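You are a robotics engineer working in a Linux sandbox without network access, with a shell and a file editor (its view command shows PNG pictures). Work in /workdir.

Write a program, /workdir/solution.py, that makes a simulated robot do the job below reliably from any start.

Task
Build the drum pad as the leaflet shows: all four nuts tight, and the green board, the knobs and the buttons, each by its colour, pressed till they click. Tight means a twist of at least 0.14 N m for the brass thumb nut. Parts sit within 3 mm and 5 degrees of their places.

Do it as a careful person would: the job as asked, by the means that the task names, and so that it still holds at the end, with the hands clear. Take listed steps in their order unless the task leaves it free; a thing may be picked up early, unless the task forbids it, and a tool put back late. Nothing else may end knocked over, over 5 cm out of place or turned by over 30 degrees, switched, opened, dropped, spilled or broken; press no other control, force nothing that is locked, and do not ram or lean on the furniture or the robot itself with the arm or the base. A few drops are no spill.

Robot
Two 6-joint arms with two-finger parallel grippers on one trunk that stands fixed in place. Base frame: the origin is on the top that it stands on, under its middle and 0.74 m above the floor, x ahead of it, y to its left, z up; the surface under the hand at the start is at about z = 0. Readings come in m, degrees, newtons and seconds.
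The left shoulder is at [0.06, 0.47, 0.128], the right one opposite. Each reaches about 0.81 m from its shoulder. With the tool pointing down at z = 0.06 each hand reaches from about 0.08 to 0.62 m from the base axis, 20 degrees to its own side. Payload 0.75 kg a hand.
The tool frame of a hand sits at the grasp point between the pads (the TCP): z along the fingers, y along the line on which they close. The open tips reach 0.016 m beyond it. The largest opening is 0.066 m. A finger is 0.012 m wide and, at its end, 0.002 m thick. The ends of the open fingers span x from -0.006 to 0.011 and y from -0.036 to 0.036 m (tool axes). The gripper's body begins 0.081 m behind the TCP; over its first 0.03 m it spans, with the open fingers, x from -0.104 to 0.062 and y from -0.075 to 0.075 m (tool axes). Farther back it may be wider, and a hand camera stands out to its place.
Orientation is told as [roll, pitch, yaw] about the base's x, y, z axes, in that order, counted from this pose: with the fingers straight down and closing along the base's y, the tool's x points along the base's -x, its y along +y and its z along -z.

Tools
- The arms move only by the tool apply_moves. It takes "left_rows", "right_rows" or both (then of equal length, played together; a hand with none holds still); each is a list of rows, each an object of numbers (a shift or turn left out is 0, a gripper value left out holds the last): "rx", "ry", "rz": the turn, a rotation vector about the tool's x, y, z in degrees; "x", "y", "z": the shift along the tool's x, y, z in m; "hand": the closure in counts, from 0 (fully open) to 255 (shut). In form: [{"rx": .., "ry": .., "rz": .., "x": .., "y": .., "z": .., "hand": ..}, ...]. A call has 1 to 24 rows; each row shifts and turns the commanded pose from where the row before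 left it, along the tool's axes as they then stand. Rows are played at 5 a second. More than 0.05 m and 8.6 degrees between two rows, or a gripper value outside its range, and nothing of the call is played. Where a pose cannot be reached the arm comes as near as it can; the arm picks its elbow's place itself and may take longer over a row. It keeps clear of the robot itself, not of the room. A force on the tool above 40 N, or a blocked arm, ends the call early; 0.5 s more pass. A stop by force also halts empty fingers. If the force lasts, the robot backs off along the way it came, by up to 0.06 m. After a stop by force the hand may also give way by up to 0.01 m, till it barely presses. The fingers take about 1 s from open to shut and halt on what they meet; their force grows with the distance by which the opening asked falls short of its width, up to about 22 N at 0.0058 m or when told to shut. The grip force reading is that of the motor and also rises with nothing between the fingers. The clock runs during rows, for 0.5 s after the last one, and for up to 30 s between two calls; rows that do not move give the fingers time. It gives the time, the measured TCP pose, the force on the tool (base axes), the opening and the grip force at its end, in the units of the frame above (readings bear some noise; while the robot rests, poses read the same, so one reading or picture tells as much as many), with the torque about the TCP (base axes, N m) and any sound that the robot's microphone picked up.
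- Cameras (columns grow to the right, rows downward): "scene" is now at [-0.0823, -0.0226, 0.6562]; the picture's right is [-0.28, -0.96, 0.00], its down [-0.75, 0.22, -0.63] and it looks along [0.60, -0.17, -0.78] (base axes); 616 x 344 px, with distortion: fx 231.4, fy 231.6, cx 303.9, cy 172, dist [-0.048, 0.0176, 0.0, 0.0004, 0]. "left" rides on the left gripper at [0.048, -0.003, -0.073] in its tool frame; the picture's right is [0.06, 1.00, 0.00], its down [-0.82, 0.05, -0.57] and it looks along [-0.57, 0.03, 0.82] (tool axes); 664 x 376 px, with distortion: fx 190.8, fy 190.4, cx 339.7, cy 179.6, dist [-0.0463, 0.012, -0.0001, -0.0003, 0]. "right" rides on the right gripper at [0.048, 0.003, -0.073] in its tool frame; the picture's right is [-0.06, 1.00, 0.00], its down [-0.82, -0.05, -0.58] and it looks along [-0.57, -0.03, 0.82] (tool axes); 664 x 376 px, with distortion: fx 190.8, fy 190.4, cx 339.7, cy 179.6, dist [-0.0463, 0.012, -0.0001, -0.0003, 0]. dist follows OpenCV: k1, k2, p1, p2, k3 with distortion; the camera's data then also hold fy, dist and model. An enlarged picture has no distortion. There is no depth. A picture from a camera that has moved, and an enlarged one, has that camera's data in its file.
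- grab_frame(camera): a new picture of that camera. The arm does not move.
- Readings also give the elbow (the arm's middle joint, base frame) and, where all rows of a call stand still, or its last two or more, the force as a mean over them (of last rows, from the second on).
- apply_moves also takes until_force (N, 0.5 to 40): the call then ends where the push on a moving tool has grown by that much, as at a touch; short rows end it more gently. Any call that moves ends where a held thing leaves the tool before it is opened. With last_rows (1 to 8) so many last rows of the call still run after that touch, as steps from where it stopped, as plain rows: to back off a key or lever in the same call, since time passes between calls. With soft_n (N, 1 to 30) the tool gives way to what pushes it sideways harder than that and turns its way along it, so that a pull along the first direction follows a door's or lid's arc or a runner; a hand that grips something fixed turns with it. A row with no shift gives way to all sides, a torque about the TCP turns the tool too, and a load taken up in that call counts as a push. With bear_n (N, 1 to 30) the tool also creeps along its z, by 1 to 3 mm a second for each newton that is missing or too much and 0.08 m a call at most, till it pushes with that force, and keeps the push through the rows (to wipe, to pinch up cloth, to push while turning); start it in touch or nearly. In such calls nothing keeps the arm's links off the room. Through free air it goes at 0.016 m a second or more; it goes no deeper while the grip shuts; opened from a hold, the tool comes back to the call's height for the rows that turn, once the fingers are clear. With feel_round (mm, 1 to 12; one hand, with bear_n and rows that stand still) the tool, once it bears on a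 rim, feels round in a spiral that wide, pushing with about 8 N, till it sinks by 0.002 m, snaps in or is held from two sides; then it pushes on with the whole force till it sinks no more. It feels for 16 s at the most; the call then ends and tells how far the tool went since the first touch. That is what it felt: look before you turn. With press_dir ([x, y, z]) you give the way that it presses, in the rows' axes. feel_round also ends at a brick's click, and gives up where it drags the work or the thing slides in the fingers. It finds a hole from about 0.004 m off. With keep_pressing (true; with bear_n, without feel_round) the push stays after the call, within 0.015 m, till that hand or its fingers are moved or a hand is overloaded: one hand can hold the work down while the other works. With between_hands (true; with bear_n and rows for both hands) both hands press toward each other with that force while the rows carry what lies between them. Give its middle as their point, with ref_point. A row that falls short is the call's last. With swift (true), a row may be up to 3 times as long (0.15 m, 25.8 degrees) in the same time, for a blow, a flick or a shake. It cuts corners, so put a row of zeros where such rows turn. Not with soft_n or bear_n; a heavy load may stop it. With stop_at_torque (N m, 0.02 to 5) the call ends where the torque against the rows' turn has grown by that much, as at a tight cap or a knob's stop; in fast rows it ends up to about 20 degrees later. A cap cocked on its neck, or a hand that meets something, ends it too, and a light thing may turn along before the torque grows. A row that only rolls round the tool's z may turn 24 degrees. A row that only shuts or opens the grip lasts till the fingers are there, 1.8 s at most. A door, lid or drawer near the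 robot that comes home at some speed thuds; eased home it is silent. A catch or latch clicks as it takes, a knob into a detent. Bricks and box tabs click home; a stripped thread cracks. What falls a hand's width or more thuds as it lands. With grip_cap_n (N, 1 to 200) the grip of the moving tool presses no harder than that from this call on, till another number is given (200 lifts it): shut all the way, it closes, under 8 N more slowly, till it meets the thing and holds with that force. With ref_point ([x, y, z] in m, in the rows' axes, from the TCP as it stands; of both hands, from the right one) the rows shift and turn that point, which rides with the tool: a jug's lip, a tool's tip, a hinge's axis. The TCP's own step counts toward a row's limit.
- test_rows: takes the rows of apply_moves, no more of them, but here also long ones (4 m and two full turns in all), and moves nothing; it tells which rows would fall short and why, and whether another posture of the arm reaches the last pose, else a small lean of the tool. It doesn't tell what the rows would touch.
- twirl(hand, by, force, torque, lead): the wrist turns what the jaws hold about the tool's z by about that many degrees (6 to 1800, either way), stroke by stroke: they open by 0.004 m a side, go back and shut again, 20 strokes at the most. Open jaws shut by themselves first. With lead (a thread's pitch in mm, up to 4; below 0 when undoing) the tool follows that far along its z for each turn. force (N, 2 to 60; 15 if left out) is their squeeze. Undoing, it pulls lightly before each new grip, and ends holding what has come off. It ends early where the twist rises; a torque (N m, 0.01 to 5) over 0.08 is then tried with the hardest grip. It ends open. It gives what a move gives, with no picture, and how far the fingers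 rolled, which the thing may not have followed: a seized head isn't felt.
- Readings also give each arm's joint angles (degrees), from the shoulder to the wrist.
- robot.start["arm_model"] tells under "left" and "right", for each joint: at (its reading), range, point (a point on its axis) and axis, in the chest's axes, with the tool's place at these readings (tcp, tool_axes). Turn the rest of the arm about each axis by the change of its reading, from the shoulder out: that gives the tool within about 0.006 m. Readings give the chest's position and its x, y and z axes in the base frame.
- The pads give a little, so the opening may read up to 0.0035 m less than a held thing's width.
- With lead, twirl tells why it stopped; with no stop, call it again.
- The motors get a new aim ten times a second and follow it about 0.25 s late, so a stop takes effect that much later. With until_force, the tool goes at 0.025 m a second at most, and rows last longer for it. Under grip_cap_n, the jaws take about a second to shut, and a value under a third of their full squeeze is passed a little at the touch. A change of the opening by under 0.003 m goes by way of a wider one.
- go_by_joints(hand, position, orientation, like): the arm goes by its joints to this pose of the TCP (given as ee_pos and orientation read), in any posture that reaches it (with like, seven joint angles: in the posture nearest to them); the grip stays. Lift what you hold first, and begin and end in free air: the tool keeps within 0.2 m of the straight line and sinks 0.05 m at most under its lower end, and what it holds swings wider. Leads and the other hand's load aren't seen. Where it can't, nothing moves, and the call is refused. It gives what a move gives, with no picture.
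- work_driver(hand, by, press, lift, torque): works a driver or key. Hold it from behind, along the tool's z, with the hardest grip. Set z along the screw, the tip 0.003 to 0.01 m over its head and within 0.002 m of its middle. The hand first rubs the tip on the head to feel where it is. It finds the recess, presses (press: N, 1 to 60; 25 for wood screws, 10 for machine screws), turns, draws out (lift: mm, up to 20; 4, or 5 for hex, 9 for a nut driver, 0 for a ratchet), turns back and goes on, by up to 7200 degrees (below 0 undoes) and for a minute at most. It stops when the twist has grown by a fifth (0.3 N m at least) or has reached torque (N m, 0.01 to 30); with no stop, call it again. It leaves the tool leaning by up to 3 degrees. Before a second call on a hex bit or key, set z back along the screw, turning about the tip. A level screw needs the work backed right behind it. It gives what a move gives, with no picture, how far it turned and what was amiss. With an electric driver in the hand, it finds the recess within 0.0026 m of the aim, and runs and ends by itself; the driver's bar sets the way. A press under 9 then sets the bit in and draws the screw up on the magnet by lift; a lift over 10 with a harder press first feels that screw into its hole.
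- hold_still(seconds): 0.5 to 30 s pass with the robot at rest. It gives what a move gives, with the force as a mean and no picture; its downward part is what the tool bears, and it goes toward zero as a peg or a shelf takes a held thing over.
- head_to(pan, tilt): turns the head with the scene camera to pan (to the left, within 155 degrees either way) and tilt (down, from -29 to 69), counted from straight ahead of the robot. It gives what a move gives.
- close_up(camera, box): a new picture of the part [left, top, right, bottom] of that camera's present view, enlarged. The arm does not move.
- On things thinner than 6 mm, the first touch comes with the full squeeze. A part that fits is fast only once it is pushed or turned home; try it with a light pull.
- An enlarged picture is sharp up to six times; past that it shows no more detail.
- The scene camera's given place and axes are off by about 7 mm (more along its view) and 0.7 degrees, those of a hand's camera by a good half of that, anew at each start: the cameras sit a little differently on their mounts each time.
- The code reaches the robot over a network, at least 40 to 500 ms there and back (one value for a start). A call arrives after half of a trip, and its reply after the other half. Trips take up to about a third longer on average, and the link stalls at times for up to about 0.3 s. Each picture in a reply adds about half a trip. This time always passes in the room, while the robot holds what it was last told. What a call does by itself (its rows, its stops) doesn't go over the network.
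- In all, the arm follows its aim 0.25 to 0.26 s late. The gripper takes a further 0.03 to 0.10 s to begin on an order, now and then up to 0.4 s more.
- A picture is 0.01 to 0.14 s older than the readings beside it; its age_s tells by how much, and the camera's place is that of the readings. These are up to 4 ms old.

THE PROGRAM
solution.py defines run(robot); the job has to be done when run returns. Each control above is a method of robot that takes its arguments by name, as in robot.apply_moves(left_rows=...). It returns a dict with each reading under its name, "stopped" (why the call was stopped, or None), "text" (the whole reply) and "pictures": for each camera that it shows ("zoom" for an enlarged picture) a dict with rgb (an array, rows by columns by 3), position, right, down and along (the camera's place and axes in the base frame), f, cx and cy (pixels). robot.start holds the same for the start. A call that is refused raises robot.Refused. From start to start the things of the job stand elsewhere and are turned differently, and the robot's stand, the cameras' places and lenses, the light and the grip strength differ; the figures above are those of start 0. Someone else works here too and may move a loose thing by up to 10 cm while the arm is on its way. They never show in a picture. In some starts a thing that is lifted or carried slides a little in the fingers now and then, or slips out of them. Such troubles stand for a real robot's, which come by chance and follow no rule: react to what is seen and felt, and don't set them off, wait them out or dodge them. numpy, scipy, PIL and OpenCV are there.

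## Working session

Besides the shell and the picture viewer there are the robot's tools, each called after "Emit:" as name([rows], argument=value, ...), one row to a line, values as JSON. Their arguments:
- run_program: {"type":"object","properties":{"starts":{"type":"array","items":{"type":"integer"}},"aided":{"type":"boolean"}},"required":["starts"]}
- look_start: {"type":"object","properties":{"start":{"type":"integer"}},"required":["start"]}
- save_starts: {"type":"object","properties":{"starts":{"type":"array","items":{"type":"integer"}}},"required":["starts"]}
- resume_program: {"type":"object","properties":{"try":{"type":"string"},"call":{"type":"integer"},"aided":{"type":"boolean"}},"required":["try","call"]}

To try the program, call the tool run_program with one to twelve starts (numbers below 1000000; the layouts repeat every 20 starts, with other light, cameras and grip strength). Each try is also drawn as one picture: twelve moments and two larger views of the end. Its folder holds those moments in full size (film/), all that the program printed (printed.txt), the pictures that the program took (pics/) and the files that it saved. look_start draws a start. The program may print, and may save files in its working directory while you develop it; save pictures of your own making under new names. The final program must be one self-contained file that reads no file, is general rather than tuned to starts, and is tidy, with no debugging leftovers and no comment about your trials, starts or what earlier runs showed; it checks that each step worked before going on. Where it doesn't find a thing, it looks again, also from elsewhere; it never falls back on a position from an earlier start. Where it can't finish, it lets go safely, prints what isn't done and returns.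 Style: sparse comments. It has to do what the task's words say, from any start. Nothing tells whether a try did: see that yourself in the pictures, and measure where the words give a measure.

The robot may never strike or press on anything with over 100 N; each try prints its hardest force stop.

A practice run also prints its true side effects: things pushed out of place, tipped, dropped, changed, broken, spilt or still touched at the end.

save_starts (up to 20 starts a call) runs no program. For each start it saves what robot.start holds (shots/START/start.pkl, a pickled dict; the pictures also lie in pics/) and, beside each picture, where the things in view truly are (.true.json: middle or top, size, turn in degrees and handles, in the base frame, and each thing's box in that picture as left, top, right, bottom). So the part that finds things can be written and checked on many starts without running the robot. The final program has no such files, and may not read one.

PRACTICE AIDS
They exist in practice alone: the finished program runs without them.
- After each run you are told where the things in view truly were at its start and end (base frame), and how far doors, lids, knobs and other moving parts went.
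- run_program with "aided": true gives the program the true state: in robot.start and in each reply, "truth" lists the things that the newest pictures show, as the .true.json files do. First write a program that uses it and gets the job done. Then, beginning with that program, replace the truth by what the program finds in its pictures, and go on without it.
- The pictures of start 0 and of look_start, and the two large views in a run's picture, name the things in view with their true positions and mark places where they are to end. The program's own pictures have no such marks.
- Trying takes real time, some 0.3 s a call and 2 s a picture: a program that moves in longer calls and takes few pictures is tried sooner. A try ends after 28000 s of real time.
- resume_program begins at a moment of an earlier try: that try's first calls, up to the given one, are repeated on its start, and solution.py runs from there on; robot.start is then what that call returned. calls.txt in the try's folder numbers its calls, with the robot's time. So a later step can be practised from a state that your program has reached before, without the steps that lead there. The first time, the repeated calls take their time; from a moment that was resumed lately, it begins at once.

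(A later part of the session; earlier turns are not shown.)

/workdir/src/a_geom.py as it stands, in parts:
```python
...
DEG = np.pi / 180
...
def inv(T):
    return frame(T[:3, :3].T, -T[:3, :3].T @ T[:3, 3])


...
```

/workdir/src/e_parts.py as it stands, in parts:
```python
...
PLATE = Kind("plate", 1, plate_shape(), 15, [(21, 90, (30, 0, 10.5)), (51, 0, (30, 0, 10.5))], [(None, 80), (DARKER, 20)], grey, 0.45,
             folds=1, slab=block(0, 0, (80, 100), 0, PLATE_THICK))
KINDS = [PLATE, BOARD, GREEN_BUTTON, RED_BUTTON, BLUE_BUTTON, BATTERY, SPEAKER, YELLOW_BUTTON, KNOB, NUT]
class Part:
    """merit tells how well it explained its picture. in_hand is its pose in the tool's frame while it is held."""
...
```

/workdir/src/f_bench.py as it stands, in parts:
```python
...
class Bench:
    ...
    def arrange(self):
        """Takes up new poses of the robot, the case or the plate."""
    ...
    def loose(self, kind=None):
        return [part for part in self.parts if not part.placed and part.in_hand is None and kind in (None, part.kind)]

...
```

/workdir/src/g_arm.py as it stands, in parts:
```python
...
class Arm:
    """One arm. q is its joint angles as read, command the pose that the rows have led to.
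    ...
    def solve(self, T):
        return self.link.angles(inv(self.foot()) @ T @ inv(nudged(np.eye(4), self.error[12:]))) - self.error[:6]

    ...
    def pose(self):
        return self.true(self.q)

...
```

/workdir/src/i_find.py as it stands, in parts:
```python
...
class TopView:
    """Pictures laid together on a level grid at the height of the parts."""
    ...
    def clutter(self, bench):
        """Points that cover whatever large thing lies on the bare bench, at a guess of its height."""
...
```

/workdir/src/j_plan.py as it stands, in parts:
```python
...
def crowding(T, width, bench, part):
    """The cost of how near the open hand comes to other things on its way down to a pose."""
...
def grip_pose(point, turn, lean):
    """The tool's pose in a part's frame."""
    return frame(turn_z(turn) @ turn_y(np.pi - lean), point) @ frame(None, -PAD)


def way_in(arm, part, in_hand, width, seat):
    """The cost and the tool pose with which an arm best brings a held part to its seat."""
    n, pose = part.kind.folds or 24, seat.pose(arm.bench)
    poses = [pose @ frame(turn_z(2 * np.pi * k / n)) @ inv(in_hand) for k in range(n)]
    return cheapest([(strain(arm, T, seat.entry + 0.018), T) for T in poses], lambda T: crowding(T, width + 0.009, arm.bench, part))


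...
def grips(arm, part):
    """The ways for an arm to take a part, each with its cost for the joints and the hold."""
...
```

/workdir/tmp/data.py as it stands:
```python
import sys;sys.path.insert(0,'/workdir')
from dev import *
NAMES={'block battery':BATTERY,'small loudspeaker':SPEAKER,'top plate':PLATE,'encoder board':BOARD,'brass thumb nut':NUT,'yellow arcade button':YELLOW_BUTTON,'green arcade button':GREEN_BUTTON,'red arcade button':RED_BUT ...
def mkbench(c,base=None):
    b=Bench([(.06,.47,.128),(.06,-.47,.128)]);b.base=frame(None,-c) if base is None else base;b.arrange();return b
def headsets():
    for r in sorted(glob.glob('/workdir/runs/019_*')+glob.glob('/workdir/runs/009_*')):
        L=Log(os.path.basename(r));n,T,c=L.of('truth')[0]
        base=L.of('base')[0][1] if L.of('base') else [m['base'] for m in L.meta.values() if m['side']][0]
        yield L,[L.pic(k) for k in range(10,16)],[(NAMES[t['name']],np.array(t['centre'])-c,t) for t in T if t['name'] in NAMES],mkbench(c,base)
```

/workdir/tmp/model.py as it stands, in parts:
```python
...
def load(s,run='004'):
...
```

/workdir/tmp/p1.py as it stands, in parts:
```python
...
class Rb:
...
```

```bash
cd /workdir/tmp; cat > p2.py <<'E'
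from data import *
import itertools
from p1 import Rb
for i in(3,6):
    L,pics,T,b=list(itertools.islice(headsets(),i,i+1))[0];print(L.run,b.base[:3,3])
    b.parts=[Part(KINDS[k],T) for k,T in pickle.load(open('F%d.pkl'%i,'rb'))]
    V=TopView(pics,np.array([-.03,-.03,.02]),.5);b.clutter=V.clutter(b)
    arms=[Arm(Rb(L.start),s,b) for s in('left','right')]
    for seat in SEATS:
        part=b.loose(seat.kind)[0];w,turn,pt=part.kind.grips[0];s=''
        if seat.kind is PLATE:
            for c,g in grips(arms[0],part):
                if g.key[2]%10==0 and c<3 and g.opening-g.width>.01:print('   ',g.key[1:],'%.1f %.1f'%(c,crowding(g.pose,g.opening,b,part)),arms[0].solve(g.pose)/DEG)
        for a in arms:
            for lean in(0,10,20,30):
                c,P=way_in(a,part,inv(grip_pose(pt,(turn or 0)*DEG,lean*DEG)),w,seat);s+=' %4.1f'%c+('(%.1f)'%crowding(P,w+.009,b,part) if P is not None else '     ')
        print('%-22s'%seat.label,s)
        part.pose=seat.pose(b);part.placed=True
        if seat.kind is PLATE:b.parts.remove(part);b.lid=part.pose;b.arrange()
rgb=np.ascontiguousarray((cv2.cvtColor(V.lab,cv2.COLOR_Lab2RGB)*255).astype(np.uint8))
for p in b.clutter:cv2.circle(rgb,tuple(int(v) for v in((p-V.grid[0,0])/V.grain)[1::-1]),1,(255,0,0),-1)
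Image.fromarray(rgb[::-1,::-1]).save('a.png')
E
python3 p2.py
```

```text
009_start5 [-0.34 -0.05 -0.  ]
green board              0.1(0.0)  0.2(0.0)  0.6(0.3)  3.3(2.6)  inf       1.2(0.0)  0.5(0.3)  3.0(2.6)
loudspeaker              0.0(0.0)  0.0(0.0)  0.3(0.0)  1.4(0.5)  inf       0.9(0.0)  0.1(0.0)  0.4(0.1)
battery                  0.1(0.0)  0.1(0.0)  0.2(0.0)  0.6(0.1)  0.1(0.0)  0.1(0.0)  0.2(0.0)  0.6(0.1)
    (0, -30) 2.2 inf [-43.9   34.68  88.84  21.13  79.39  36.95]
    (0, -20) 1.6 0.0 [-20.06  17.14 112.24 -26.21  46.29 -93.46]
    (0, -20) 0.9 0.0 [-40.54  29.46  93.77  15.72  71.02  41.49]
    (0, -10) 1.2 0.0 [ -25.71   18.17  108.37  -11.77   49.54 -109.33]
    (0, -10) 0.3 0.0 [-36.51  24.86  98.63   8.9   62.92  48.02]
    (0, 0) 1.2 0.0 [ -31.02   20.6   104.05    0.     55.35 -121.99]
    (0, 0) 0.3 0.0 [-31.84  21.11 103.31  -0.    55.58  57.2 ]
    (0, 10) 1.5 0.0 [ -35.8    24.18   99.4     9.     62.73 -131.34]
    (0, 10) 0.5 0.0 [-26.6   18.47 107.7  -11.63  49.75  69.65]
    (0, 20) 1.7 0.0 [ -39.93   28.66   94.56   15.88   70.88 -137.99]
    (0, 20) 0.9 0.0 [-20.99  17.2  111.65 -25.96  46.45  85.33]
    (0, 30) 2.0 0.0 [ -43.4    33.8    89.64   21.33   79.31 -142.62]
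    (0, 30) 1.7 0.0 [-15.26  17.51 115.03 -41.44  46.49 102.72]
    (0, 40) 2.7 0.0 [ -46.23   39.37   84.75   25.92   87.74 -145.74]
    (1, -20) 2.7 0.0 [-25.94  32.64  88.6   -9.14  76.9  -23.41]
    (1, -10) 2.2 0.0 [-28.31  26.65  95.88  -5.32  66.3  -26.76]
    (1, 0) 2.1 0.0 [-31.18  21.26 103.1    0.    55.64 -32.14]
    (1, 10) 2.2 0.0 [-34.6   16.7  110.15   8.17  45.28 -40.92]
    (1, 20) 2.5 0.0 [-38.58  13.32 116.88  21.69  36.1  -55.62]
top plate                1.7(0.0)  1.8(0.0)  3.2(0.0)  inf       inf       inf       0.2(0.0)  0.4(0.0)
back left nut            0.0(0.0)  0.0(0.0)  0.0(0.0)  0.1(0.0)  inf       inf       inf       inf     
front left nut           0.0(0.0)  0.0(0.0)  0.0(0.0)  0.5(0.0)  inf       inf       0.8(0.0)  0.0(0.0)
front right nut          0.0(0.0)  0.0(0.0)  0.0(0.0)  0.0(0.0)  0.0(0.0)  0.0(0.0)  0.0(0.0)  0.0(0.0)
back right nut           inf       1.4(0.0)  0.0(0.0)  0.0(0.0)  0.0(0.0)  0.0(0.0)  0.0(0.0)  0.0(0.0)
left yellow button       2.7(2.7)  3.8(3.8)  inf       inf       inf       inf       inf       inf     
middle green button      2.7(2.7)  3.8(3.8)  inf       inf       inf       3.8(3.8)  inf       inf     
right yellow button      2.7(2.7)  3.8(3.8)  inf       inf       2.7(2.7)  3.8(3.8)  inf       inf     
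left red button          2.7(2.7)  3.8(3.8)  inf       inf       inf       5.6(3.8)  inf       inf     
middle blue button       2.7(2.7)  3.8(3.8)  inf       inf       4.0(2.7)  3.8(3.8)  inf       inf     
right red button         2.7(2.7)  3.8(3.8)  inf       inf       2.7(2.7)  3.8(3.8)  inf       inf     
left knob                0.0(0.0)  0.0(0.0)  0.0(0.0)  0.1(0.1)  inf       inf       inf       0.1(0.1)
right knob               0.9(0.0)  0.0(0.0)  0.0(0.0)  0.1(0.1)  1.0(0.0)  0.0(0.0)  0.0(0.0)  0.1(0.1)
019_start40 [-0.4   0.05 -0.  ]
green board              inf       inf       1.3(0.3)  3.1(2.6)  0.5(0.0)  0.2(0.0)  0.6(0.3)  3.3(2.6)
loudspeaker              0.4(0.0)  0.0(0.0)  0.2(0.0)  1.1(0.8)  0.1(0.0)  0.0(0.0)  0.3(0.0)  0.7(0.1)
battery                  inf       inf       0.7(0.0)  0.4(0.1)  0.1(0.0)  0.2(0.0)  0.4(0.0)  1.0(0.1)
    (0, -30) 2.2 inf [-46.91  54.45  53.43  19.81  94.88  40.18]
    (0, -20) 1.8 0.0 [ -29.63   32.06   89.58  -22.61   50.23 -106.89]
    (0, -20) 0.9 0.0 [-44.39  48.25  61.61  14.06  84.74  41.91]
    (0, -10) 1.3 0.0 [ -33.66   34.21   83.84   -9.89   56.67 -119.2 ]
    (0, -10) 0.3 0.0 [-41.43  42.8   69.24   7.68  74.82  45.51]
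    (0, 0) 1.4 0.0 [ -37.46   37.58   77.43    0.     64.99 -128.06]
    (0, 0) 0.2 0.0 [-38.04  38.23  76.33   0.    65.44  51.36]
    (0, 10) 1.5 0.0 [ -40.9    41.99   70.43    7.76   74.38 -134.04]
    (0, 10) 0.3 0.0 [-34.3   34.68  82.85  -9.77  57.1   60.03]
    (0, 20) 1.7 0.0 [ -43.94   47.31   62.88   14.18   84.31 -137.76]
    (0, 20) 0.6 0.0 [-30.29  32.32  88.7  -22.32  50.59  72.12]
    (0, 30) 1.9 0.0 [ -46.53   53.39   54.8    19.95   94.46 -139.59]
    (0, 30) 1.4 0.0 [-26.2   31.32  93.8  -37.64  46.95  87.51]
    (0, 40) 2.7 0.0 [-22.21  31.78  98.03 -54.09  47.01 104.51]
    (1, -20) 2.8 0.0 [-32.61  50.51  57.5  -10.8   88.95 -31.4 ]
    (1, -10) 2.2 0.0 [-34.88  43.95  67.23  -5.94  77.06 -33.73]
    (1, 0) 2.1 0.0 [-37.52  38.31  76.19   0.    65.5  -38.12]
    (1, 10) 2.2 0.0 [-40.52  33.71  84.45   8.06  54.55 -45.38]
    (1, 20) 2.4 0.0 [-43.83  30.31  91.98  19.83  44.9  -56.98]
top plate                inf       inf       inf       inf       0.6(0.0)  0.2(0.0)  0.3(0.0)  0.7(0.0)
back left nut            inf       0.0(0.0)  0.0(0.0)  0.0(0.0)  inf       inf       1.9(0.0)  0.0(0.0)
front left nut           0.0(0.0)  0.0(0.0)  0.0(0.0)  0.0(0.0)  2.7(0.0)  0.0(0.0)  0.0(0.0)  0.0(0.0)
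front right nut          inf       inf       inf       0.0(0.0)  0.0(0.0)  0.0(0.0)  0.0(0.0)  0.4(0.0)
back right nut           inf       inf       inf       inf       0.0(0.0)  0.0(0.0)  0.0(0.0)  0.0(0.0)
left yellow button       4.9(2.7)  3.8(3.8)  inf       inf       4.9(2.7)  3.8(3.8)  inf       inf     
middle green button      inf       inf       inf       inf       2.7(2.7)  3.8(3.8)  inf       inf     
right yellow button      inf       inf       inf       inf       2.7(2.7)  3.8(3.8)  inf       inf     
left red button          2.7(2.7)  3.8(3.8)  inf       inf       2.7(2.7)  3.8(3.8)  inf       inf     
middle blue button       inf       3.8(3.8)  inf       inf       2.7(2.7)  3.8(3.8)  inf       inf     
right red button         inf       inf       inf       inf       2.7(2.7)  3.8(3.8)  inf       inf     
left knob                inf       0.1(0.0)  0.0(0.0)  0.1(0.1)  inf       1.3(0.0)  0.0(0.0)  0.1(0.1)
right knob               inf       inf       inf       0.8(0.1)  0.0(0.0)  0.0(0.0)  0.0(0.0)  0.1(0.1)
```

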